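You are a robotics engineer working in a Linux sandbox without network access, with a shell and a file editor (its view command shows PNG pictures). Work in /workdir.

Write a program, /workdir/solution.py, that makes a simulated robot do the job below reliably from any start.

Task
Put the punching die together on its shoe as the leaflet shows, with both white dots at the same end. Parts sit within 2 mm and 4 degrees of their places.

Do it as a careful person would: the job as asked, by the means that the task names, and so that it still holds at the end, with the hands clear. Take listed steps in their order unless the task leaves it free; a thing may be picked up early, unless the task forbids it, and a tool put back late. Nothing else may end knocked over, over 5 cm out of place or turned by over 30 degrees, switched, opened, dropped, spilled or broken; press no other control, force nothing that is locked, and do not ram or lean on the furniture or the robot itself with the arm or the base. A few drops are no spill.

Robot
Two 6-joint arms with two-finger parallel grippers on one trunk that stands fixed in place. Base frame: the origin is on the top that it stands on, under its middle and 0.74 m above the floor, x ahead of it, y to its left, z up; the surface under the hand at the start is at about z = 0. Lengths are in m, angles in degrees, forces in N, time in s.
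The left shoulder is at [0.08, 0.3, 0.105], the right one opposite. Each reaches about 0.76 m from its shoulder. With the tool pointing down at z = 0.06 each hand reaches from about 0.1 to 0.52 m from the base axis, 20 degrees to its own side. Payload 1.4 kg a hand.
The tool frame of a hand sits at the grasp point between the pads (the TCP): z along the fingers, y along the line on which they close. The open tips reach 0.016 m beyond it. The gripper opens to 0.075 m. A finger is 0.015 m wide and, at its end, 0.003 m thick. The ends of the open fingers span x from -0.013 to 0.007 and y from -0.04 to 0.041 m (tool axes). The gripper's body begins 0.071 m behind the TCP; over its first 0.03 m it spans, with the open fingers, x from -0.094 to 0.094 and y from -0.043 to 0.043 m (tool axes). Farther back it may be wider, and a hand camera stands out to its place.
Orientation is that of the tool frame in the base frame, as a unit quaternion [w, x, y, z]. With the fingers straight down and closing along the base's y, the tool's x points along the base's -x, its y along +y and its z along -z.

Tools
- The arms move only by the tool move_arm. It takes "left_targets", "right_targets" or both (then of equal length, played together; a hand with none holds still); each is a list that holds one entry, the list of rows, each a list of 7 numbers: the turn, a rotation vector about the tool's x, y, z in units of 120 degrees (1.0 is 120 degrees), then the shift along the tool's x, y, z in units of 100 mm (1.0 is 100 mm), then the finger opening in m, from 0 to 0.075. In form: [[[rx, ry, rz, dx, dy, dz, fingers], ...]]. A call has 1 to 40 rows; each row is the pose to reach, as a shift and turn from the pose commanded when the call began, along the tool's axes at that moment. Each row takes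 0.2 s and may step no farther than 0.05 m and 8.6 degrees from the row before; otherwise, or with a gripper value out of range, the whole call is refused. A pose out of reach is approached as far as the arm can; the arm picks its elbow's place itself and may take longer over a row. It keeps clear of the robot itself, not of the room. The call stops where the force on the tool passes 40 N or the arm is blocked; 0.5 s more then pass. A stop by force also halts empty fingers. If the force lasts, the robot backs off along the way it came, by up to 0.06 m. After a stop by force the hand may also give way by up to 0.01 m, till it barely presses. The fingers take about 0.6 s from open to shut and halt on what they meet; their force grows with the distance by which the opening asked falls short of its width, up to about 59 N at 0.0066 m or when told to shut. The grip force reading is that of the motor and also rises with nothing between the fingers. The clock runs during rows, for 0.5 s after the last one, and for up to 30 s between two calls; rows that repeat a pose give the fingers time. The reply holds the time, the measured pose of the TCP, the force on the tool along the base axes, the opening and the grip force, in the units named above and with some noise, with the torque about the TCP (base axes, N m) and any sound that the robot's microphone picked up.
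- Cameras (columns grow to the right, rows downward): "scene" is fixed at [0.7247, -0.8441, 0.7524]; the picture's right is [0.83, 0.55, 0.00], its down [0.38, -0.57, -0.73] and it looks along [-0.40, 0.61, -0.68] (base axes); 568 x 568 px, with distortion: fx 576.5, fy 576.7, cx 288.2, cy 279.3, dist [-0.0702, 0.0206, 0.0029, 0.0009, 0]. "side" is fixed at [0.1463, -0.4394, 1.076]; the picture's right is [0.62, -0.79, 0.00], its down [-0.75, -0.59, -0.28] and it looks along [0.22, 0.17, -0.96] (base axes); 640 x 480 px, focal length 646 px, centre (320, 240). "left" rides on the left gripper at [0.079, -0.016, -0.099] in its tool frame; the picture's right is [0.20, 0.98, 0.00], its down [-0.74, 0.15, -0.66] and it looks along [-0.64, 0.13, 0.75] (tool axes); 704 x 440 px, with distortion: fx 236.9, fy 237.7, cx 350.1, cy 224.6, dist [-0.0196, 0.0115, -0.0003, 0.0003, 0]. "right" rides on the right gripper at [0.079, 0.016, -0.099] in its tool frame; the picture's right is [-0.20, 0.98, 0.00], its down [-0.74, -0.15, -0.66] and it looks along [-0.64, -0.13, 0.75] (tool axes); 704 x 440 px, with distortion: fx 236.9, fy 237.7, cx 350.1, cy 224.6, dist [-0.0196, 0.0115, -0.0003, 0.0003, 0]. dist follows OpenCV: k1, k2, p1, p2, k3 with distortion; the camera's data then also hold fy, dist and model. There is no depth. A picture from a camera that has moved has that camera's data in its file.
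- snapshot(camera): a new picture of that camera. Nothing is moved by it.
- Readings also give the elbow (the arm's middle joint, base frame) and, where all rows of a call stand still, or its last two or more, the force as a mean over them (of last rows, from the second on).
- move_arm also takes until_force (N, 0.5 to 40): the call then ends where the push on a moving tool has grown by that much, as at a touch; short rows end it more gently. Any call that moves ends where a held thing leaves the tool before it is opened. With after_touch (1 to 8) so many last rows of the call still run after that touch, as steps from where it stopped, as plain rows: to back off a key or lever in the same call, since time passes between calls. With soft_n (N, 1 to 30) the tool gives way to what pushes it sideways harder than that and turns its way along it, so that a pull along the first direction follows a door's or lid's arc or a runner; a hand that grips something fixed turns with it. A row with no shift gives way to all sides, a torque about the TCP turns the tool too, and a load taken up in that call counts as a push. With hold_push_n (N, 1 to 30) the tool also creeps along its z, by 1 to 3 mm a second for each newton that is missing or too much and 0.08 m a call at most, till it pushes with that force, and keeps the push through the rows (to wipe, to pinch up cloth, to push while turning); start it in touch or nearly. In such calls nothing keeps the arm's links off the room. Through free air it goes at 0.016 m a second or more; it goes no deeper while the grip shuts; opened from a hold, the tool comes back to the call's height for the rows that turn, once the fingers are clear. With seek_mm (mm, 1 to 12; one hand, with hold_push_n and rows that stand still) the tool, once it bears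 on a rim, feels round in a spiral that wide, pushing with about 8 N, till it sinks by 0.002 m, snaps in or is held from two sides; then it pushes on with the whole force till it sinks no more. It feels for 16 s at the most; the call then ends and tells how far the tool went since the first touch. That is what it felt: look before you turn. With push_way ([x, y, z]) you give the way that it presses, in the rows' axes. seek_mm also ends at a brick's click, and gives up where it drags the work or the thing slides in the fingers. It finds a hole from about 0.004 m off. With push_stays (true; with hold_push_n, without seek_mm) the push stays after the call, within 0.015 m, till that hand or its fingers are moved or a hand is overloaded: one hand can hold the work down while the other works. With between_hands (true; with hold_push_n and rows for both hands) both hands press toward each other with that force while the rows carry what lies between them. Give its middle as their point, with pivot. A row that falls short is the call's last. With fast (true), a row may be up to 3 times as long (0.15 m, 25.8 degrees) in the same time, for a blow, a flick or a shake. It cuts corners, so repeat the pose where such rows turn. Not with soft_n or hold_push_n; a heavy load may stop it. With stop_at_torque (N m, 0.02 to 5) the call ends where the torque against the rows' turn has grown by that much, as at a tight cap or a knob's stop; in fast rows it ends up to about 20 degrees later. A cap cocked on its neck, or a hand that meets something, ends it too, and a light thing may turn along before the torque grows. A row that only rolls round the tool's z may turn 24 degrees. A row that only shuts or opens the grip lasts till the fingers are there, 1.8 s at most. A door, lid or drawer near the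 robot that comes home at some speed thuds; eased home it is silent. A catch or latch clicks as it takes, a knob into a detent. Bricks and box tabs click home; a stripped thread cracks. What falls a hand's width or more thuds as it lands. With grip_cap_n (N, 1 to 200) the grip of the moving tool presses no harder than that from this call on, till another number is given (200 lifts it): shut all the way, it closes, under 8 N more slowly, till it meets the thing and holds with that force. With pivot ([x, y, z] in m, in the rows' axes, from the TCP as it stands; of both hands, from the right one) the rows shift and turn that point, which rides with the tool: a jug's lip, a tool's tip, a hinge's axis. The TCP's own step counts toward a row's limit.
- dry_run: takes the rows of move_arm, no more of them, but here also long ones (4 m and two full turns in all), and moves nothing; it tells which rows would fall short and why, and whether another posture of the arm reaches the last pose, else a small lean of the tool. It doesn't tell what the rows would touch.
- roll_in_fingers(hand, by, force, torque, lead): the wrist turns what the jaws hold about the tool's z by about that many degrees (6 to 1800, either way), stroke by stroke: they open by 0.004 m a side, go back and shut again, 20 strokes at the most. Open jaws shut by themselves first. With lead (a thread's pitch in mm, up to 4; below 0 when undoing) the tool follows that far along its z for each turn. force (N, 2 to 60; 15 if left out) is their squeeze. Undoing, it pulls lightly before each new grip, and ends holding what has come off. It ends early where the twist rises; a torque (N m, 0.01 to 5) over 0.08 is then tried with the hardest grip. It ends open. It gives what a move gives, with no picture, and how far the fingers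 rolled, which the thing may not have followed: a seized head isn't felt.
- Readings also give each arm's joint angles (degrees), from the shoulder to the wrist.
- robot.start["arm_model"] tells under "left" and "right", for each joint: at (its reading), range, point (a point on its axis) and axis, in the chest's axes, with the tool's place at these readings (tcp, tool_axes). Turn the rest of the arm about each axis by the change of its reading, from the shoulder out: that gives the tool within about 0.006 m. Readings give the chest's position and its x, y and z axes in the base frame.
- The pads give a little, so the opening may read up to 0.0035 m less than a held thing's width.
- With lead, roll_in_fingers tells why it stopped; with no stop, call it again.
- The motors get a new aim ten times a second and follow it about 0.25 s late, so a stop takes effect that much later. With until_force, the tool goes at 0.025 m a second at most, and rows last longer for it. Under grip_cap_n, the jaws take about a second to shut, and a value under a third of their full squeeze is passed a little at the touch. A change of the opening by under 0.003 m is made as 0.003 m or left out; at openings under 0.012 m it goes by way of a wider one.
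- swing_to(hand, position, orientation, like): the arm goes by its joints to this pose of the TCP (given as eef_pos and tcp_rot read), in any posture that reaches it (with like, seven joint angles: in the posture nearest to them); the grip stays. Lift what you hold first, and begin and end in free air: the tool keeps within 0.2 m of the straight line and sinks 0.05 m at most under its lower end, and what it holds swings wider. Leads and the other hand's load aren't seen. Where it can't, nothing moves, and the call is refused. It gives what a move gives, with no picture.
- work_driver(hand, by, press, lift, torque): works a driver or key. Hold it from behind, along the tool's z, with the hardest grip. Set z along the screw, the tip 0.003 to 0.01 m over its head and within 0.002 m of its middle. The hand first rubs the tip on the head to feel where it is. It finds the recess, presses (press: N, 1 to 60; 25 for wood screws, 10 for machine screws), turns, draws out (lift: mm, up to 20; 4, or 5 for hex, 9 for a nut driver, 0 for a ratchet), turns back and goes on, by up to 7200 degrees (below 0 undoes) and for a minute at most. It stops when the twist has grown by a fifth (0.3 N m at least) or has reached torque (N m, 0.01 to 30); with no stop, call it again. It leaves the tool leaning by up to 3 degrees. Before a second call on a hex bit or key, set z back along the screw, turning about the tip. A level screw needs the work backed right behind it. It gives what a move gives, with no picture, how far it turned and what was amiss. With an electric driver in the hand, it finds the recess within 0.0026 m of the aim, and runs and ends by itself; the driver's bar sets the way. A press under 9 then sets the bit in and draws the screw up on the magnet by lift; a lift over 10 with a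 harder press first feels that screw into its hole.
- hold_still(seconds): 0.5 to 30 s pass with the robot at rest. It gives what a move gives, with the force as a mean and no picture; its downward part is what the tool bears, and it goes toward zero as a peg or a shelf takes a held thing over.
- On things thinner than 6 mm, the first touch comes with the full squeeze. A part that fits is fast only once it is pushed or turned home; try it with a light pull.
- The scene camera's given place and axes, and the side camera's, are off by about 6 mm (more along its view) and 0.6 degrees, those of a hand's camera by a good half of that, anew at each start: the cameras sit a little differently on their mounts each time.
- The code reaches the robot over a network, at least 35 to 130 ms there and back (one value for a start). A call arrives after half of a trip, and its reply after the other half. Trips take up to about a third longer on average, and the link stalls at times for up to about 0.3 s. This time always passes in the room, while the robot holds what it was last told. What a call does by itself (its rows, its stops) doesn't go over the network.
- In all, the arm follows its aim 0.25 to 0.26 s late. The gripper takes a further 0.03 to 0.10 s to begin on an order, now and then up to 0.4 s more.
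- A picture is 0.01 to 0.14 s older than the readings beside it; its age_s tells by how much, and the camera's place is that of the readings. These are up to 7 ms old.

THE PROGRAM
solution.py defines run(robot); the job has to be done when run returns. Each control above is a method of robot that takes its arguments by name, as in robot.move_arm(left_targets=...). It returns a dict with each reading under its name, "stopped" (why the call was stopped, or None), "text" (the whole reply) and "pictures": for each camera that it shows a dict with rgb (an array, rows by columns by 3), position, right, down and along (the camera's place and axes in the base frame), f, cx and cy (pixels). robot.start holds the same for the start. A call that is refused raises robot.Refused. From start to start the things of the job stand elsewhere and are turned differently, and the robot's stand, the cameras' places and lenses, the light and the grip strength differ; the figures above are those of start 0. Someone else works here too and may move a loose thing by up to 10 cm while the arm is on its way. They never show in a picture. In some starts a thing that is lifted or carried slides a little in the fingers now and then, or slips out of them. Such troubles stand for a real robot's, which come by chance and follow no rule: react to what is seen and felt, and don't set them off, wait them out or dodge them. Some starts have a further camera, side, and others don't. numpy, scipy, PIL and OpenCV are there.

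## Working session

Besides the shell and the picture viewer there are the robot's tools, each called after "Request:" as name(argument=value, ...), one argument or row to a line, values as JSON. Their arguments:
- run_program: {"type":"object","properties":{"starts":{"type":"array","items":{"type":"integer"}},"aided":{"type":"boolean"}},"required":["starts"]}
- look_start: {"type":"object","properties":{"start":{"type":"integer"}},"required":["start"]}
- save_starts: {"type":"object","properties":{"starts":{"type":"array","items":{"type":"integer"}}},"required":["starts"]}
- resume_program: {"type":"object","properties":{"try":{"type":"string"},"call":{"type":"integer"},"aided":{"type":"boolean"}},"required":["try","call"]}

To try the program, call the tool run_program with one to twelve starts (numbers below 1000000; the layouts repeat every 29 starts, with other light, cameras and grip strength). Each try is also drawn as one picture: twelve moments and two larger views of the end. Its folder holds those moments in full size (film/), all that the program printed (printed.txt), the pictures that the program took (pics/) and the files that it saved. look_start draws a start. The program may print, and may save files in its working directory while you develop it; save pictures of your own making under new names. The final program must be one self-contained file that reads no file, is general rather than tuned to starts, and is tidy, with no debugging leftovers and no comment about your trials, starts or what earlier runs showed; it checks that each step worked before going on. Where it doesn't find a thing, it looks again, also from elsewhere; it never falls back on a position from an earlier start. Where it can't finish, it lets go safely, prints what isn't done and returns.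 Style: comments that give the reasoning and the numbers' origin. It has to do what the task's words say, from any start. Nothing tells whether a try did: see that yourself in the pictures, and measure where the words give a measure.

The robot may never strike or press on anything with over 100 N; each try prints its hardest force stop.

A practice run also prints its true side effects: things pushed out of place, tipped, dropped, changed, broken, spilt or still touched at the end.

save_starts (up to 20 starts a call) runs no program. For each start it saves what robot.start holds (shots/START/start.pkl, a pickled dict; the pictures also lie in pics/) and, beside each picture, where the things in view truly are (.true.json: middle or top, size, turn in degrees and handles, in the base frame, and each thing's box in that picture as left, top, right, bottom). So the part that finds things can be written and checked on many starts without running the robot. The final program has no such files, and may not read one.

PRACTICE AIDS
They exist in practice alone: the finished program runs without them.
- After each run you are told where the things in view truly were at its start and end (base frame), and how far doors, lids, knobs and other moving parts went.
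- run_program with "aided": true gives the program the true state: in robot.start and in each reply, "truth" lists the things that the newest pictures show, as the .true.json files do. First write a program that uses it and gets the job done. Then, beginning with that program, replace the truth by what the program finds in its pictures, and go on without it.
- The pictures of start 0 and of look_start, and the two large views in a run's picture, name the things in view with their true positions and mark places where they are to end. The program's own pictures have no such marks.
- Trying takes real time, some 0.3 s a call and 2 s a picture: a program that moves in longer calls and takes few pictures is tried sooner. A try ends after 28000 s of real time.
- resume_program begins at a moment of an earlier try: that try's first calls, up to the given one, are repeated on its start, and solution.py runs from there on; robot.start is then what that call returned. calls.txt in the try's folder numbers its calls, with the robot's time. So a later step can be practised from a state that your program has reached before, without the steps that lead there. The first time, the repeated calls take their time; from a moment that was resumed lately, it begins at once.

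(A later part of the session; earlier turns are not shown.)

```bash
cd /workdir && ls && wc -l src/*
```

```text
build.py
dev
go.sh
lay.py
pics
runs
shots
solution.py
src
src_v1
src_v2
src_v3
start0
tr.py
v
   142 src/10_basics.py
    73 src/20_solids.py
   113 src/30_parts.py
   235 src/40_arm.py
   228 src/50_pictures.py
   180 src/60_fit.py
   224 src/65_find.py
   464 src/70_plan.py
   617 src/80_job.py
  2276 total
```

```bash
cd /workdir && cat src/10_basics.py src/20_solids.py src/30_parts.py
```

```text
import collections
import functools
import itertools

import cv2
import numpy as np
from numpy.linalg import inv as inverse
from scipy.ndimage import gaussian_filter1d
from scipy.sparse import csr_matrix
from scipy.spatial import ConvexHull
from scipy.spatial.distance import cdist
from scipy.spatial.transform import Rotation

MM = 1e-3
DEG = np.pi / 180
UP = np.array([0.0, 0.0, 1.0])


# ---------------------------------------------------------------------------
# Poses: 4 x 4 matrices. Most helpers also take stacks of them.
# ---------------------------------------------------------------------------

def shift(x, y=0.0, z=0.0):
    """A pure translation, from three numbers or from a stack of points."""
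    p = np.array([x, y, z]) if np.ndim(x) == 0 else np.asarray(x)
    pose = np.zeros(p.shape[:-1] + (4, 4)) + np.eye(4)
    pose[..., :3, 3] = p
    return pose


def spin(axis, angle):
    """A pure turn about coordinate axis 0, 1 or 2."""
    i, j = (axis + 1) % 3, (axis + 2) % 3
    pose = np.zeros(np.shape(angle) + (4, 4)) + np.eye(4)
    pose[..., i, i] = pose[..., j, j] = np.cos(angle)
    pose[..., j, i] = np.sin(angle)
    pose[..., i, j] = -np.sin(angle)
    return pose


def twist(x):
    """The pose given by a rotation vector x[:3] and a shift x[3:]."""
    x = np.asarray(x, float)
    pose = shift(x[..., 3:])
    pose[..., :3, :3] = Rotation.from_rotvec(x[..., :3].reshape(-1, 3)).as_matrix().reshape(x.shape[:-1] + (3, 3))
    return pose


def untwist(pose):
    return np.concatenate([Rotation.from_matrix(pose[..., :3, :3]).as_rotvec(), pose[..., :3, 3]], -1)


def apply(pose, points):
    """Points (n x 3, or one point) carried by a pose or by each pose of a stack."""
    points = np.asarray(points, float)
    moved = points @ np.swapaxes(pose[..., :3, :3], -1, -2)
    return moved + (pose[..., :3, 3] if points.ndim == 1 else pose[..., None, :3, 3])


def standing(x, y, yaw=0.0, z=0.0):
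    return shift(x, y, z) @ spin(2, yaw)


def yaw_of(pose):
    return np.arctan2(pose[..., 1, 0], pose[..., 0, 0])


def lean_of(pose):
    return np.arccos(np.clip(pose[..., 2, 2], -1, 1))


def wrap(angle):
    return (angle + np.pi) % (2 * np.pi) - np.pi


def norm(v):
    return np.linalg.norm(v, axis=-1)


def unit(v):
    return v / np.maximum(norm(v), 1e-12)[..., None]


# ---------------------------------------------------------------------------
# Arm kinematics. Lengths and limits are those of robot.start["arm_model"];
# the left arm is the right one's mirror image in its readings only.
# ---------------------------------------------------------------------------

SIDE = {"right": 1, "left": -1}
JOINT_AXES = (2, 1, 1, 1, 0, 2)
JOINT_STEPS = np.array([[0, 0, 0], [0.02, 0, 0], [0, 0, 0.264], [-0.06, 0, 0.245], [0, 0, 0.0739], [0, 0, 0]])
WRIST_TO_TCP = np.array([0.044, 0, 0.1664])
ELBOW_BEND = np.arctan2(0.06, 0.245)


def arm_base(hand):
    return np.array([0.06, -0.3 * SIDE[hand], 0.105])


def link_poses(hand, q):
    pose, poses = shift(arm_base(hand)), []
    for j, axis in enumerate(JOINT_AXES):
        pose = pose @ shift(JOINT_STEPS[j]) @ spin(axis, q[..., j])
        poses.append(pose)
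    return poses


def forward(hand, q):
    return link_poses(hand, q)[5] @ shift(WRIST_TO_TCP)


def joints_for(hand, tool):
    """Closed-form inverse kinematics, elbow up; NaN where the pose is out of reach."""
    wrist = apply(tool, -WRIST_TO_TCP) - arm_base(hand)
    q1 = np.arctan2(wrist[..., 1], wrist[..., 0])
    m = spin(2, -q1) @ tool
    pitch = np.arctan2(m[..., 0, 2], m[..., 2, 2]) % (2 * np.pi)
    q5 = -np.arcsin(np.clip(m[..., 1, 2], -1, 1))
    q6 = np.arctan2(m[..., 1, 0], m[..., 1, 1])
    upper, fore, last = norm(JOINT_STEPS[2:5])
    r = norm(wrist[..., :2]) - JOINT_STEPS[1, 0] - last * np.sin(pitch)
    z = wrist[..., 2] - last * np.cos(pitch)
    cosine = (r * r + z * z - upper ** 2 - fore ** 2) / (2 * upper * fore)
    bend = np.arccos(np.where(abs(cosine) < 1, cosine, np.nan))
    q2 = np.arctan2(r, z) - np.arctan2(fore * np.sin(bend), upper + fore * cosine)
    q3 = bend + ELBOW_BEND
    return np.stack([q1, q2, q3, pitch - q2 - q3, q5, q6], -1)


def jacobian(hand, q):
    """Turn and shift of the TCP (base axes) for each joint's unit turn."""
    links = link_poses(hand, q)
    tcp = apply(links[5], WRIST_TO_TCP)
    axes = np.array([link[:3, axis] for link, axis in zip(links, JOINT_AXES)])
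    return np.hstack([axes, np.cross(axes, tcp - np.array([link[:3, 3] for link in links]))]).T


def tool_pose(point, heading, pitch):
    """The tool at a point with its jaws level, fingers leaning by pitch toward the heading."""
    return shift(np.asarray(point, float)) @ spin(2, heading) @ spin(1, np.pi - pitch)


# ---------------------------------------------------------------------------
# Solids: convex bodies that give edges to look for, hide other edges and
# have to be kept clear of.
# ---------------------------------------------------------------------------

class Solid:
    def __init__(self, points, planes=None):
        self.points = np.array(points, float)
        if planes is None:
            planes = np.unique(ConvexHull(self.points).equations.round(6), axis=0)
        self.planes = planes
        self.centre = (self.points.min(0) + self.points.max(0)) / 2
        self.radius = norm(self.points - self.centre).max()

    def distance(self, points):
        """Signed distance; beside an edge or corner it errs on the short side."""
        return (points @ self.planes[:, :3].T + self.planes[:, 3]).max(-1)

    def hides(self, eye, points, grow):
        """Whether the body, grown by that much, lies between the eye and each point."""
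        start = eye @ self.planes[:, :3].T + self.planes[:, 3] - grow
        rate = (points - eye) @ self.planes[:, :3].T
        t = -start / np.where(abs(rate) < 1e-12, 1e-12, rate)
        enter = np.where(rate < 0, t, 0).max(1)
        leave = np.where(rate < 0, 1, t).min(1)
        return enter < np.minimum(leave, 1)

    def edges(self, eye):
        """The outline as seen from the eye: start and end points of its pieces."""
        ahead = unit(self.centre - eye)
        across = unit(np.cross(ahead, np.eye(3)[np.argmin(abs(ahead))]))
        rays = self.points - eye
        flat = rays @ np.array([across, np.cross(ahead, across)]).T / np.maximum(rays @ ahead, 1e-3)[:, None]
        ring = self.points[cv2.convexHull(flat.astype(np.float32), returnPoints=False)[:, 0]]
        return ring, np.roll(ring, -1, 0)


class Box(Solid):
    def __init__(self, length, width, z0, z1, x=0.0):
        self.low, self.high = np.array([x - length / 2, -width / 2, z0]), np.array([x + length / 2, width / 2, z1])
        super().__init__(list(itertools.product(*zip(self.low, self.high))))

    def distance(self, points):
        out = np.maximum(self.low - points, points - self.high)
        return norm(np.maximum(out, 0)) + np.minimum(out.max(-1), 0)

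    def edges(self, eye):
        """Every edge that borders a face turned to the eye."""
        facing = np.where(self.points == self.low, eye < self.low, eye > self.high)
        pairs = [(i, i | bit) for axis, bit in enumerate((4, 2, 1)) for i in range(8)
                 if not i & bit and np.delete(facing[i], axis).any()]
        return self.points[[i for i, _ in pairs]], self.points[[j for _, j in pairs]]


def circle(radius, z, x=0.0, y=0.0, count=48):
    a = np.arange(count) * 2 * np.pi / count
    return np.c_[x + radius * np.cos(a), y + radius * np.sin(a), np.full(count, z)]


class Cylinder(Solid):
    def __init__(self, diameter, z0, z1, bevel=0.0):
        self.r, self.z0, self.z1 = diameter / 2, z0, z1
        profile = [(self.r - bevel, z0), (self.r, z0 + bevel), (self.r, z1 - bevel), (self.r - bevel, z1)]
        sides = np.c_[circle(1, 0, count=16), np.full(16, -self.r)]
        super().__init__(np.vstack([circle(r, z) for r, z in dict.fromkeys(profile)]),
                         np.vstack([sides, [0, 0, 1, -z1], [0, 0, -1, z0]]))

    def distance(self, points):
        side = norm(points[..., :2]) - self.r
        end = np.maximum(self.z0 - points[..., 2], points[..., 2] - self.z1)
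        return np.hypot(np.maximum(side, 0), np.maximum(end, 0)) + np.minimum(np.maximum(side, end), 0)


# ---------------------------------------------------------------------------
# The parts. Sizes are as measured in close pictures. A part's frame lies in
# the middle of its foot; on the plates x runs away from the white dot.
# ---------------------------------------------------------------------------

class Kind:
    """A shape: solids, and rims (diameter, z, x, y) of the bores and dots on top of them.

    The weight (N) is that of so much steel, or as the wrist's sag under it tells.
    """

    def __init__(self, name, solids, rims=(), weight=0.5):
        self.name, self.solids, self.weight = name, solids, weight
        self.rims = [circle(d / 2 * MM, *np.multiply(place, MM)) for d, *place in rims]
        self.points = np.vstack([solid.points for solid in solids])
        self.height = self.points[:, 2].max()
        self.radius = norm(self.points[:, :2]).max()
        self.size = norm(self.points).max()
        self.round = all(isinstance(solid, Cylinder) for solid in solids)
        self.squat = self.round and self.height < 3 * self.radius  # tilted by 30 degrees, it falls back on its foot

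    @property
    def lying(self):
        """A round part's pose when it has fallen over along x; a punch lies on its tip and its head."""
        head, shank = self.solids[0], self.solids[-1]
        slope = np.arctan2(head.r - shank.r, head.z0)
        return shift(-self.height / 2, 0, shank.r * np.cos(slope)) @ spin(1, np.pi / 2 - slope)


def rod(diameter, z0, z1, bevel=0.0):
    return Cylinder(diameter * MM, z0 * MM, z1 * MM, bevel * MM)


def slab(length, width, thickness):
    return Box(length * MM, width * MM, 0, thickness * MM)


SHOE = Kind("shoe", [slab(196, 90, 24)],
            [(16.2, 24, -74, 0), (16.2, 24, 74, 0), (22.2, 24, -25, 0), (28.2, 24, 25, 0), (8, 24, -50, -28.6)])
STRIPPER = Kind("stripper plate", [slab(180, 36, 11)],
                [(16.5, 11, -74, 0), (16.5, 11, 74, 0), (21, 11, -25, 0), (27, 11, 25, 0), (8, 11, -50, -11)], 4.8)
TOP_PLATE = Kind("top plate", [slab(184, 44, 18), rod(20, 18, 45.5)], [(16.7, 18, -74, 0), (16.7, 18, 74, 0)], 3.7)
PILLAR = Kind("pillar", [rod(15.9, 0, 112, 1)], weight=1.7)
COLLAR = Kind("collar", [rod(28, 0, 14, 0.8)], [(17, 13.5)])
SMALL_BUTTON = Kind("small button", [rod(21.8, 0, 28, 1)], [(8.6, 27)])
LARGE_BUTTON = Kind("large button", [rod(27.6, 0, 28, 1)], [(13.7, 27)])
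RED_SPRING = Kind("red spring", [rod(20, 0, 28, 0.5)], [(9.8, 28)])
YELLOW_SPRING = Kind("yellow spring", [rod(26, 0, 28, 0.5)], [(14.7, 28)])
SMALL_PUNCH = Kind("small punch", [rod(18, 36, 46), rod(8, 0, 36)])
LARGE_PUNCH = Kind("large punch", [rod(24, 36, 46), rod(13, 0, 36)])
RACK = Kind("rack", [slab(222, 48, 25)], [(17, 25, -85, 0), (17, 25, -28.3, 0), (9.5, 25, 28.3, 0), (14.5, 25, 85, 0)])
# The leaflet leans back by 30 degrees on an easel; its face looks along -y.
LEAFLET_FACE = np.array([(-210, -96, 0), (210, -96, 0), (210, 54, 265), (-210, 54, 265)]) * MM
LEAFLET = Kind("leaflet", [Solid(np.vstack([LEAFLET_FACE, LEAFLET_FACE + [0, MM, 0]]))])
EASEL = Kind("easel", [Solid(np.vstack([LEAFLET_FACE, LEAFLET_FACE[:2] * [1, -1, 1]]))])
DOTS = {SHOE: SHOE.rims[-1].mean(0), STRIPPER: STRIPPER.rims[-1].mean(0)}


class Thing:
    def __init__(self, kind, pose):
        self.kind, self.pose = kind, pose
        self.doubted = 0  # how often it has been looked for and found where it was thought to be

    @property
    def middle(self):
        return apply(self.pose, self.kind.height / 2 * UP)

    @property
    def fallen(self):
        return lean_of(self.pose) > 45 * DEG

    @property
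    def ground(self):
        """A level frame on the bench under its middle."""
        return shift(self.middle * [1, 1, 0])

    @property
    def directed(self):
        """Whether it matters how it is turned on the bench."""
        return self.fallen or not self.kind.round

    def distance(self, points):
        local = apply(inverse(self.pose), points)
        return np.min([solid.distance(local) for solid in self.kind.solids], 0)

    def hides(self, eye, points, grow):
        back = inverse(self.pose)
        eye, points = apply(back, eye), apply(back, points)
        return np.any([solid.hides(eye, points, grow) for solid in self.kind.solids], 0)


# ---------------------------------------------------------------------------
# The gripper, in its tool frame, as measured in pictures of it (mm).
# ---------------------------------------------------------------------------

OPEN = 0.075
# A finger's corners: x, distance outward from its pad, z.
FINGER = np.array([(7, 0, 16), (7, 3, 16), (-3, 0, 16), (-3, 3, 16), (7, 8, -8), (-26, 0, -8), (7, 26, -48),
                   (-62, 0, -50), (-62, 26, -50), (7, 0, -68), (7, 26, -68), (-62, 0, -68), (-62, 26, -68)]) * MM
FINGERTIP = np.array([6, 1.5, 15.5]) * MM
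GRIPPER_BODY = Box(0.086, 0.09, -0.115, -0.062, x=-0.044)


def on_both_fingers(points, opening):
    points = np.atleast_2d(points) + [0, opening / 2, 0]
    return points, points * [1, -1, 1]


@functools.lru_cache(maxsize=None)
def gripper_shape(opening):
    return Kind("gripper", [GRIPPER_BODY] + [Solid(corners) for corners in on_both_fingers(FINGER, opening)])
```

```bash
cd /workdir && cat src/40_arm.py src/50_pictures.py
```

```text
# ---------------------------------------------------------------------------
# One arm: what its readings mean, and how to bring it where it should be.
# ---------------------------------------------------------------------------

class Trouble(Exception):
    """A step did not go as planned; the message says what was seen or felt."""


class Hopeless(Exception):
    """The job cannot be finished."""


# Friction holds each joint back like a dead band, of these half-widths in the readings of a reversal.
PLAY = np.array([0.06, 0.22, 0.17, 0.5, 0.3, 0.4]) * DEG
SCATTER = np.array([0.3, 0.6, 1.1, 0.8, 0.5, 0.5]) * DEG  # how far the same move differs from one time to the next
STIFFNESS = np.array([430, 430, 430, 15, 15, 15])  # N m per radian by which a joint's command is ahead of its reading
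FLEX = MM / 6  # per newton, the links bend by this much more than the readings tell
HARDEST_PUSH = 32  # N, as read: a push fit takes up to 25, friction up to 6, and at 40 the robot stops
RUN_UP = np.array([0.25, 0.4, 0.7, 0.6, 0.4, 0.5]) * DEG  # a turn that surely takes up a joint's play
WRIST_LAG = np.array([0, 0, 0, 0.6, 0.6, 0.6])  # in rows: the wrist settles about 0.12 s later than the arm
# Joint ranges less 3 degrees, by which a command may run ahead. The elbow is straight at 14 degrees.
LOWEST = np.array([-140, -85, 22, -85, -85, -115]) * DEG
HIGHEST = np.array([140, 115, 170, 85.5, 85, 115]) * DEG
FOLDED = np.array([0, -15, 82, 81, 0, 0]) * DEG  # the hand is 0.27 m up and within 0.29 m of its base
PAD = np.array([2, 0, 12]) * MM  # a point near the fingertip that has pad all round it
# An arm's errors: six joint offsets, the sag of joints 2 to 4 under a unit of gravity_loads, and the turn
# and shift of its camera's mount and of its base. Spreads and usual values are as calibrations give them.
OFFSETS, SAG, MOUNT, BASE = slice(0, 6), slice(6, 9), slice(9, 15), slice(15, 21)
ERROR_SPREAD = np.r_[np.array([0.5, 1, 1, 3, 3, 3, 0.3, 0.3, 0.4, 0.4, 0.4, 0.4]) * DEG, np.array([4, 4, 7]) * MM,
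                     np.array([0.3, 0.7, 0.1]) * DEG, np.array([8, 5, 3]) * MM]
USUAL_ERRORS = np.r_[np.zeros(6), np.array([0.25, 0.15, 0.95]) * DEG, np.zeros(7), -0.8 * DEG, np.zeros(4)]
ROW_SHIFT, ROW_TURN = 0.046, 8 * DEG  # a row may step 0.05 m and 8.6 degrees
TRAVEL_STEP = 0.035


def gravity_loads(q):
    """The arm's own weight on joints 2 to 4, roughly in proportion to the links' masses."""
    wrist = 0.5 * np.sin(q[..., 1] + q[..., 2] + q[..., 3])
    elbow = wrist + np.sin(q[..., 1] + q[..., 2] - ELBOW_BEND)
    zero = np.zeros_like(wrist)
    return np.stack([zero, elbow + 1.2 * np.sin(q[..., 1]), elbow, wrist, zero, zero], -1)


def joint_errors(q, errors):
    """True minus read joint angles."""
    return errors[OFFSETS] + gravity_loads(q) * np.r_[0, errors[SAG], 0, 0]


def base_error(hand, errors):
    return shift(arm_base(hand)) @ twist(errors[BASE]) @ shift(-arm_base(hand))


def true_tool(hand, q, errors):
    return base_error(hand, errors) @ forward(hand, q + joint_errors(q, errors))


def pose_from_axes(axes, position):
    pose = shift(np.array(position, float))
    pose[:3, :3] = Rotation.from_matrix(np.transpose(axes)).as_matrix()
    return pose


def given_camera_pose(data):
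    return pose_from_axes([data["right"], data["down"], data["along"]], data["position"])


class Arm:
    def __init__(self, robot, hand):
        self.robot, self.hand = robot, hand
        model = robot.start["arm_model"][hand]
        tool = pose_from_axes(model["tool_axes"], np.add(model["tcp"], [0, 0, arm_base(hand)[2]]))
        self.given_mount = inverse(tool) @ given_camera_pose(robot.start["pictures"][hand])
        self.errors = USUAL_ERRORS.copy()
        self.local = np.eye(4)  # what the latest picture shows beyond these errors
        self.q = joints_for(hand, tool)
        self.aim = self.q.copy()  # the commanded pose, as joint angles
        self.goal = self.q.copy()  # the readings that this command was meant to give
        self.way = np.zeros(6)  # the sense in which each joint turned last
        self.bias = np.zeros(6)  # command minus reading, apart from friction and load
        self.opening = self.width = OPEN
        self.force = 0.0
        self.held = None  # the thing in the fingers
        self.in_hand = None  # and its pose in the tool frame
        self.parked = FOLDED - [25 * DEG * SIDE[hand], 0, 0, 0, 0, 0]  # turned away from the other arm

    @property
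    def mount(self):
        return self.given_mount @ twist(self.errors[MOUNT])

    @property
    def pose(self):
        return self.pose_at(self.q)

    def pose_at(self, q):
        """Where the tool truly is at these readings."""
        return self.local @ true_tool(self.hand, q, self.errors)

    def joints_at(self, pose):
        true = joints_for(self.hand, inverse(self.local @ base_error(self.hand, self.errors)) @ pose)
        return true - joint_errors(true - self.errors[OFFSETS], self.errors)

    def read(self, reply):
        """The position is read more finely than the joints, so they are worked out from it."""
        w, x, y, z = reply[self.hand + "_tcp_rot"]
        tool = shift(np.array(reply[self.hand + "_eef_pos"], float))
        tool[:3, :3] = Rotation.from_quat([x, y, z, w]).as_matrix()
        a, s = reply[self.hand + "_joint angles"], SIDE[self.hand]
        coarse = np.array([a[0] * s, a[1], a[3], a[4], (a[5] - 90) * s, a[6] * s]) * DEG
        have = forward(self.hand, coarse)
        miss = np.r_[untwist(tool @ inverse(have))[:3], tool[:3, 3] - have[:3, 3]]
        weight = 1 / np.repeat([0.07 * DEG, 0.08 * MM], 3)
        rows = np.vstack([jacobian(self.hand, coarse) * weight[:, None], np.eye(6) / (0.04 * DEG)])
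        self.q = coarse + np.linalg.lstsq(rows, np.r_[miss * weight, np.zeros(6)], rcond=None)[0]
        self.width, self.force = reply[self.hand + "_width"], norm(reply[self.hand + "_wrist_force"])
        if self.held:
            self.held.pose = self.pose @ self.in_hand

    def lead_for(self, q, point, force):
        """How far the command has to be ahead of the joints for a point of the tool to press straight down."""
        lever = forward(self.hand, q)[:3, :3] @ point
        return -force * np.r_[np.cross(lever, UP), UP] @ jacobian(self.hand, q) / STIFFNESS

    def rows_between(self, a, b, step, turn):
        tools = forward(self.hand, np.linspace(a, b, 9))
        moves = untwist(inverse(tools[:-1]) @ tools[1:])
        return int(max(8 * norm(moves[:, 3:]).max() / step, 8 * norm(moves[:, :3]).max() / turn) * 0.999) + 1

    def play(self, aims, **options):
        """Sends joint aims as rows; 22 rows at most turn the tool by less than half a turn."""
        aims = np.vstack([np.linspace(a, b, self.rows_between(a, b, ROW_SHIFT, ROW_TURN) + 1)[1:]
                          for a, b in zip([self.aim] + list(aims), aims)])
        for first in range(0, len(aims), 22):
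            chunk = aims[first:first + 22]
            steps = untwist(inverse(forward(self.hand, self.aim)) @ forward(self.hand, chunk))
            rows = np.c_[steps[:, :3] / (120 * DEG), steps[:, 3:] / 0.1, np.full(len(chunk), self.opening)]
            try:
                reply = self.robot.move_arm(**{self.hand + "_targets": [rows.tolist()]}, **options)
            except self.robot.Refused as refusal:
                self.goal = self.q.copy()
                raise Trouble(f"a move was refused: {refusal}") from refusal
            self.read(reply)
            if reply["stopped"]:
                # After a stop the command is the measured pose.
                self.aim, self.goal = self.q.copy(), self.q.copy()
                self.way, self.bias = np.zeros(6), np.zeros(6)
                raise Trouble(reply["stopped"])
            self.aim = chunk[-1]

    def follow(self, goals, step=TRAVEL_STEP, rest=2, free=True):
        """Goes through these readings, with each joint's command ahead by its friction, its lag and its load.

        In free air what is left over is allowed for from then on; of mere scatter, only a third.
        """
        path, ways, turning_from = [self.goal], [], self.q if free else self.goal
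        for goal in goals:
            change = goal - turning_from
            self.way = np.where(abs(change) > 0.004 * DEG, np.sign(change), self.way)
            count = self.rows_between(path[-1], goal, step, 0.8 * ROW_TURN)
            shares = np.linspace(0, 1, count + 1)[1:]
            if count > 2:  # short steps at both ends keep the load from swinging
                shares = np.r_[shares[0] / 3, shares[:-1], 1 - shares[0] / 3, 1]
            path += list(path[-1] + (goal - path[-1]) * shares[:, None])
            ways += [self.way] * len(shares)
            turning_from = goal
        self.goal = path[-1]
        path, ways = np.array(path + path[-1:] * rest), np.array(ways + ways[-1:] * rest)
        aims = path[1:] + self.bias + PLAY * ways + WRIST_LAG * np.gradient(path, axis=0)[1:]
        if self.held:
            middle = apply(self.in_hand, self.held.kind.height / 2 * UP)
            aims -= [self.lead_for(q, middle, self.held.kind.weight) for q in path[1:]]
        self.play(aims)
        if free:
            miss = self.goal - self.q
            self.bias = np.clip(self.bias + miss - 0.65 * np.clip(miss, -SCATTER, SCATTER), -6 * DEG, 6 * DEG)

    def reach(self, poses):
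        goals = self.joints_at(poses)
        if not ((goals > LOWEST - 2 * DEG) & (goals < HIGHEST + 2 * DEG)).all():
            raise Trouble(f"out of the {self.hand} arm's reach")
        return goals

    def glide(self, pose, step=0.012, rest=2, free=True):
        """Goes straight to a pose close by, by that step a row."""
        start = self.pose_at(self.goal)
        move = untwist(inverse(start) @ pose)
        shares = np.linspace(0, 1, int(norm(move[3:]) / step) + 2)[1:]
        self.follow(self.reach(start @ twist(shares[:, None] * move)), 2 * step, rest, free)
        trace("steer", self, pose, free)

    def come_down(self, pose, height=6 * MM):
        """Reaches a pose from above, with every joint already turning as it will on the way farther down.

        Small corrections drown in the joints' play. Made again from above, the same way repeats to a millimetre.
        """
        goal, above, below = self.reach(shift(np.outer([0, height, -3 * MM], UP)) @ pose)
        way = np.where(below < goal, -1, 1)
        start = goal - way * np.maximum((goal - above) * way, RUN_UP)
        self.follow([start, start, (start + 2 * goal) / 3, goal], 0.012, rest=3)
        trace("down", self, pose, True)

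    def press(self, point, force):
        """Presses straight down with a point of the tool; gives that point's height.

        A command that merely lies deeper would not do: the soft wrist gives way, and the push turns sideways.
        """
        aim = self.q + self.bias + self.lead_for(self.q, point, force)
        self.play([(self.aim + aim) / 2, aim, aim, aim])
        self.goal = self.q.copy()
        trace("press", self, point, force)
        return apply(self.pose, point)[2] + force * FLEX

    def relax(self):
        """Takes all force off what the tool touches, so that nothing springs away when the fingers open."""
        for _ in range(2):
            self.press(PAD, -1)

    def press_home(self, point, height):
        """Presses no harder than it takes to keep the point going, until it has stopped at that height."""
        force, before = 14, np.inf
        for _ in range(20):
            now = self.press(point, force)
            if now > before - MM:
                if now < height + 0.5 * MM or self.force > HARDEST_PUSH or force > 1.4 * HARDEST_PUSH:
                    break
                force += 4
            before = now
        self.press(point, force / 2)
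        self.relax()

    def set_opening(self, opening, squeeze=200):
        """The squeeze (N) is the fingers' full one unless it is given."""
        self.opening = float(np.clip(opening, 0, OPEN))
        self.play([self.aim] * (4 if squeeze == 200 else 7), grip_cap_n=squeeze)


# ---------------------------------------------------------------------------
# Pictures, and the calibration of the arms from the grain of the bench top.
# ---------------------------------------------------------------------------

GAMMA = 2.2
SIFT = cv2.SIFT_create(1200, contrastThreshold=0.01, edgeThreshold=12)


def tints(rgb):
    """Log brightness, red over green, and green over blue."""
    level = np.log(rgb + 4)
    return level @ np.array([[1 / 3, 1, 0], [1 / 3, -1, 1], [1 / 3, 0, -1]], np.float32)


class Picture:
    def __init__(self, arm, data):
        self.arm, self.rgb = arm, data["rgb"]
        self.focal = np.array([data["f"], data.get("fy", data["f"])])
        self.centre = np.array([data["cx"], data["cy"]]) - 0.5  # pixel middles lie on whole numbers here
        self.dist = np.array(data.get("dist", np.zeros(5)), float)
        self.q = joints_for(arm.hand, given_camera_pose(data) @ inverse(arm.given_mount))
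        if np.isnan(self.q).any():
            self.q = arm.q
        self.pose = arm.pose_at(self.q) @ arm.mount
        self.width = arm.width
        self.own = np.zeros(6)  # this picture's turn and shift beyond the arm's errors

    @property
    def eye(self):
        return self.pose[:3, 3]

    @property
    def tool(self):
        return self.pose @ inverse(self.arm.mount)

    @property
    def gripper(self):
        return Thing(gripper_shape(self.width), self.tool)

    def project(self, points, pose=None):
        """Pixels of points; those behind the camera land far outside the picture."""
        pose = self.pose if pose is None else pose
        local = (points - pose[:3, 3]) @ pose[:3, :3]
        ahead = local[..., 2] > 0.005
        depth = np.where(ahead, local[..., 2], 1)
        a, b = np.where(ahead, local[..., 0] / depth, 9), local[..., 1] / depth
        k1, k2, p1, p2, k3 = self.dist
        r = np.minimum(a * a + b * b, 4)
        gain = 1 + r * (k1 + r * (k2 + r * k3))
        return np.stack([a * gain + 2 * p1 * a * b + p2 * (r + 2 * a * a),
                         b * gain + p1 * (r + 2 * b * b) + 2 * p2 * a * b], -1) * self.focal + self.centre

    def rays(self, pixels):
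        """Directions in the camera's frame, scaled to a depth of 1."""
        matrix = np.array([[self.focal[0], 0, self.centre[0]], [0, self.focal[1], self.centre[1]], [0, 0, 1]])
        flat = cv2.undistortPoints(np.asarray(pixels, float).reshape(-1, 1, 2), matrix, self.dist)[:, 0]
        return np.c_[flat, np.ones(len(flat))]

    def inside(self, pixels, margin=0):
        size = np.array(self.rgb.shape[1::-1])
        return ((pixels >= margin) & (pixels <= size - 1 - margin)).all(-1)

    @staticmethod
    def sample(image, pixels):
        return cv2.remap(image, pixels.astype(np.float32), None, cv2.INTER_LINEAR)

    def clear_of_gripper(self):
        mask = np.ones(self.rgb.shape[:2], np.uint8)
        for solid in gripper_shape(self.width).solids:
            outline = cv2.convexHull(self.project(solid.points, self.arm.mount).astype(np.int32))
            cv2.fillConvexPoly(mask, outline, 0)
        return cv2.erode(mask, np.ones((5, 5), np.uint8))

    def tints_beside_wood(self):
        """Tints as differences from the bench's wood, which takes out the light and the camera's cast."""
        tint = tints(self.rgb.astype(np.float32))
        rows, columns = np.mgrid[4:tint.shape[0]:8, 4:tint.shape[1]:8].reshape(2, -1)
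        looks_down = self.rays(np.c_[columns, rows]) @ self.pose[2, :3] < -0.4
        some = tint[rows, columns][looks_down]
        woody = some[(abs(some[:, 1] - 0.22) < 0.17) & (abs(some[:, 2] - 0.42) < 0.27) & (some[:, 0] > 3.8)]
        return tint - (np.median(woody, 0) if len(woody) > 20 else np.float32([4.8, 0.2, 0.4]))

    def wood(self):
        tint = cv2.GaussianBlur(self.tints_beside_wood(), (0, 0), 1)
        return ((abs(tint) < [0.7, 0.05, 0.11]).all(-1) & (self.clear_of_gripper() > 0)).astype(np.float32)

    def find_grain(self):
        """Features of the wood, taken in a view from straight above so that all pictures agree."""
        height = self.eye[2]
        self.cell, half = max(height / 300, 0.7 * MM), 300
        middle = self.eye[:2] + self.pose[:2, 2] * height
        steps = np.arange(-half, half) * self.cell
        spots = np.stack(np.broadcast_arrays(middle[0] + steps[:, None], middle[1] + steps, 0.0), -1)
        pixels = self.project(spots)
        valid = ((self.sample(self.wood(), pixels) > 0.99) & (norm(spots - self.eye) < 2.4 * height)).astype(np.float32)
        grey = np.log(self.sample(self.rgb.mean(2, dtype=np.float32), pixels) + 4)
        shade = cv2.GaussianBlur(grey * valid, (0, 0), 12) / (cv2.GaussianBlur(valid, (0, 0), 12) + 1e-6)
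        view = np.clip(128 + 700 * (grey - shade) * valid, 0, 255).astype(np.uint8)
        found = SIFT.detect(view, cv2.erode(valid.astype(np.uint8), np.ones((11, 11), np.uint8)))
        found = [cv2.KeyPoint(*k.pt, k.size, 0, k.response, k.octave)
                 for k in {k.pt: k for k in found if k.size < 14}.values()]
        self.grain = np.zeros((0, 3))
        if len(found) >= 10:
            found, marks = SIFT.compute(view, found)
            cells = np.array([k.pt[::-1] for k in found]) - 0.25 - half
            self.grain = np.c_[middle + cells * self.cell, np.zeros(len(cells))]
            self.grain_marks = np.sqrt(marks / (marks.sum(1, keepdims=True) + 1e-6))
            self.grain_rays = self.rays(self.project(self.grain))


def shared_grain(a, b, slack):
    """Rays of the same spots of grain in two pictures whose poses may be off by the slack (m)."""
    if not len(a.grain) or not len(b.grain):
        return None
    alike = np.where(cdist(a.grain, b.grain) < slack, a.grain_marks @ b.grain_marks.T, 0)
    partner = alike.argmax(1)
    second, best = np.partition(alike, -2, 1)[:, -2:].T
    mine = np.flatnonzero((best > 0.85) & (1 - best < 0.7 * (1 - second))
                          & (alike.argmax(0)[partner] == np.arange(len(partner))))
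    if len(mine) < 10:
        return None
    theirs = partner[mine]
    agree = cv2.findHomography(a.grain[mine, :2], b.grain[theirs, :2], cv2.RANSAC, 1.5 * max(a.cell, b.cell))[1]
    if agree is None or agree.sum() < 10:
        return None
    keep = np.flatnonzero(agree)
    keep = keep[::1 + len(keep) // 80]
    return a.grain_rays[mine[keep]], b.grain_rays[theirs[keep]]


def fingertip_pixels(pictures):
    """The tips of the open fingers. The brightest of all pictures shows them dark on a light ground."""
    first = pictures[0]
    light = np.sort([(p.rgb.mean(2) / 255) ** GAMMA for p in pictures], 0)[-2]
    light = np.minimum(light, np.percentile(light[:len(light) // 2], 30))  # an even ground, as light as the wood
    tips = []
    for tip in on_both_fingers(FINGERTIP, first.width):
        left, top = first.project(tip[0], first.arm.mount).astype(int) - 26
        patch = cv2.resize(light[top:top + 74, left:left + 52], None, fx=4, fy=4, interpolation=cv2.INTER_CUBIC)
        dark = patch < (np.median(patch[:40]) + np.percentile(patch[-60:], 10)) / 2
        labels = cv2.connectedComponents(dark.astype(np.uint8))[1]
        rows, columns = np.nonzero(labels == np.bincount(labels[-8:][dark[-8:]], minlength=1).argmax())
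        if rows.min() > 3:
            end = rows < rows.min() + 6
            tips.append((tip[0], np.array([left + (columns[end].mean() + 0.5) / 4, top + rows.min() / 4]) - 0.5))
    return tips


class Calibration:
    """Finds both arms' errors by making all pictures agree on where the grain lies."""
    OWN_SPREAD = np.repeat([0.15 * DEG, 0.6 * MM], 3)  # what such fits leave over from pose to pose

    def __init__(self, arms):
        self.arms, self.pictures, self.links, self.tips = list(arms), [], [], []

    def add(self, picture, slack, most=20):
        picture.find_grain()
        if len(picture.grain):
            middle = picture.grain.mean(0)
            shared = [np.sum(norm(p.grain - middle) < 0.15) for p in self.pictures]
            for other in np.argsort(shared)[::-1][:most]:
                # The lower picture is the sharper one, so its spots are carried into the other.
                pair = sorted([(other, self.pictures[other]), (len(self.pictures), picture)], key=lambda p: p[1].eye[2])
                rays = shared_grain(pair[0][1], pair[1][1], slack) if shared[other] else None
                if rays:
                    self.links.append(np.c_[np.tile([pair[0][0], pair[1][0]], (len(rays[0]), 1)), rays[0], rays[1]])
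        self.pictures.append(picture)

    def cameras(self, errors):
        poses = np.zeros((len(self.pictures), 4, 4))
        for arm, mine in zip(self.arms, errors.reshape(2, -1)):
            which = [i for i, p in enumerate(self.pictures) if p.arm is arm]
            q = np.array([self.pictures[i].q for i in which]).reshape(-1, 6)
            poses[which] = true_tool(arm.hand, q, mine) @ arm.given_mount @ twist(mine[MOUNT])
        return poses

    def grain_equations(self, cameras, tolerance):
        """Normal equations in each camera's own turn and shift, from misses in pixels."""
        links = np.vstack(self.links)
        i, j, from_i, from_j = links[:, 0].astype(int), links[:, 1].astype(int), links[:, 2:5], links[:, 5:]
        turn_i, turn_j, focal = cameras[i, :3, :3], cameras[j, :3, :3], self.pictures[0].focal[0]
        ray = np.einsum("nab,nb->na", turn_i, from_i)
        length = -cameras[i, 2, 3] / ray[:, 2]
        seen = np.einsum("nba,nb->na", turn_j, cameras[i, :3, 3] + ray * length[:, None] - cameras[j, :3, 3])
        flat = seen[:, :2] / seen[:, 2:]
        miss = (flat - from_j[:, :2]) * focal
        by_seen = np.concatenate([np.tile(np.eye(2), (len(i), 1, 1)), -flat[..., None]], 2) * focal / seen[:, 2:, None]
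        along_ray = np.eye(3) - ray[:, :, None] * UP / ray[:, 2:, None]
        by_spot = by_seen @ np.swapaxes(turn_j, 1, 2) @ along_ray @ turn_i
        slopes = np.concatenate([np.cross((from_i * length[:, None])[:, None], by_spot), by_spot,
                                 np.cross(by_seen, seen[:, None]), -by_seen], 2)
        weight = 1 / np.sqrt(1 + (miss ** 2).sum(1) / tolerance ** 2) / 0.7
        columns = np.c_[6 * i[:, None] + np.arange(6), 6 * j[:, None] + np.arange(6)]
        matrix = csr_matrix(((slopes * weight[:, None, None]).ravel(),
                             (np.repeat(np.arange(2 * len(i)), 12), np.repeat(columns, 2, 0).ravel())),
                            shape=(2 * len(i), 6 * len(cameras)))
        self.miss = np.median(norm(miss))
        return (matrix.T @ matrix).toarray(), matrix.T @ (miss * weight[:, None]).ravel()

    def tip_misses(self, errors):
        mounts = {arm: arm.given_mount @ twist(mine[MOUNT]) for arm, mine in zip(self.arms, errors.reshape(2, -1))}
        return np.ravel([p.project(tip, mounts[p.arm]) - pixel for p, tip, pixel in self.tips]) / 0.3

    def solve(self, tolerances):
        """Gauss-Newton steps that trust misses up to each of the tolerances (pixels) in turn."""
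        count = 2 * len(USUAL_ERRORS)
        x = np.concatenate([arm.errors for arm in self.arms] + [p.own for p in self.pictures])
        usual = np.r_[USUAL_ERRORS, USUAL_ERRORS, np.zeros(len(x) - count)]
        spread = np.r_[ERROR_SPREAD, ERROR_SPREAD, np.tile(self.OWN_SPREAD, len(self.pictures))]
        nudges = np.eye(count) * 1e-6
        for tolerance in tolerances if self.links else ():
            errors, cameras = x[:count], self.cameras(x[:count])
            matrix, pull = self.grain_equations(cameras @ twist(x[count:].reshape(-1, 6)), tolerance)
            moved = np.array([inverse(cameras) @ self.cameras(errors + nudge) for nudge in nudges])
            chain = np.c_[moved[..., [2, 0, 1, 0, 1, 2], [1, 2, 0, 3, 3, 3]].reshape(count, -1).T * 1e6, np.eye(len(pull))]
            matrix, pull = chain.T @ matrix @ chain + np.diag(spread ** -2), chain.T @ pull + (x - usual) / spread ** 2
            tips = self.tip_misses(errors)
            slopes = np.array([self.tip_misses(errors + nudge) - tips for nudge in nudges]) * 1e6
            matrix[:count, :count] += slopes @ slopes.T
            pull[:count] += slopes @ tips
            x = x - np.linalg.solve(matrix, pull)
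        for arm, mine in zip(self.arms, x[:count].reshape(2, -1)):
            arm.errors = mine
        for picture, camera, own in zip(self.pictures, self.cameras(x[:count]), x[count:].reshape(-1, 6)):
            picture.own, picture.pose = own, camera @ twist(own)
            picture.arm.local = picture.pose @ inverse(camera)
```

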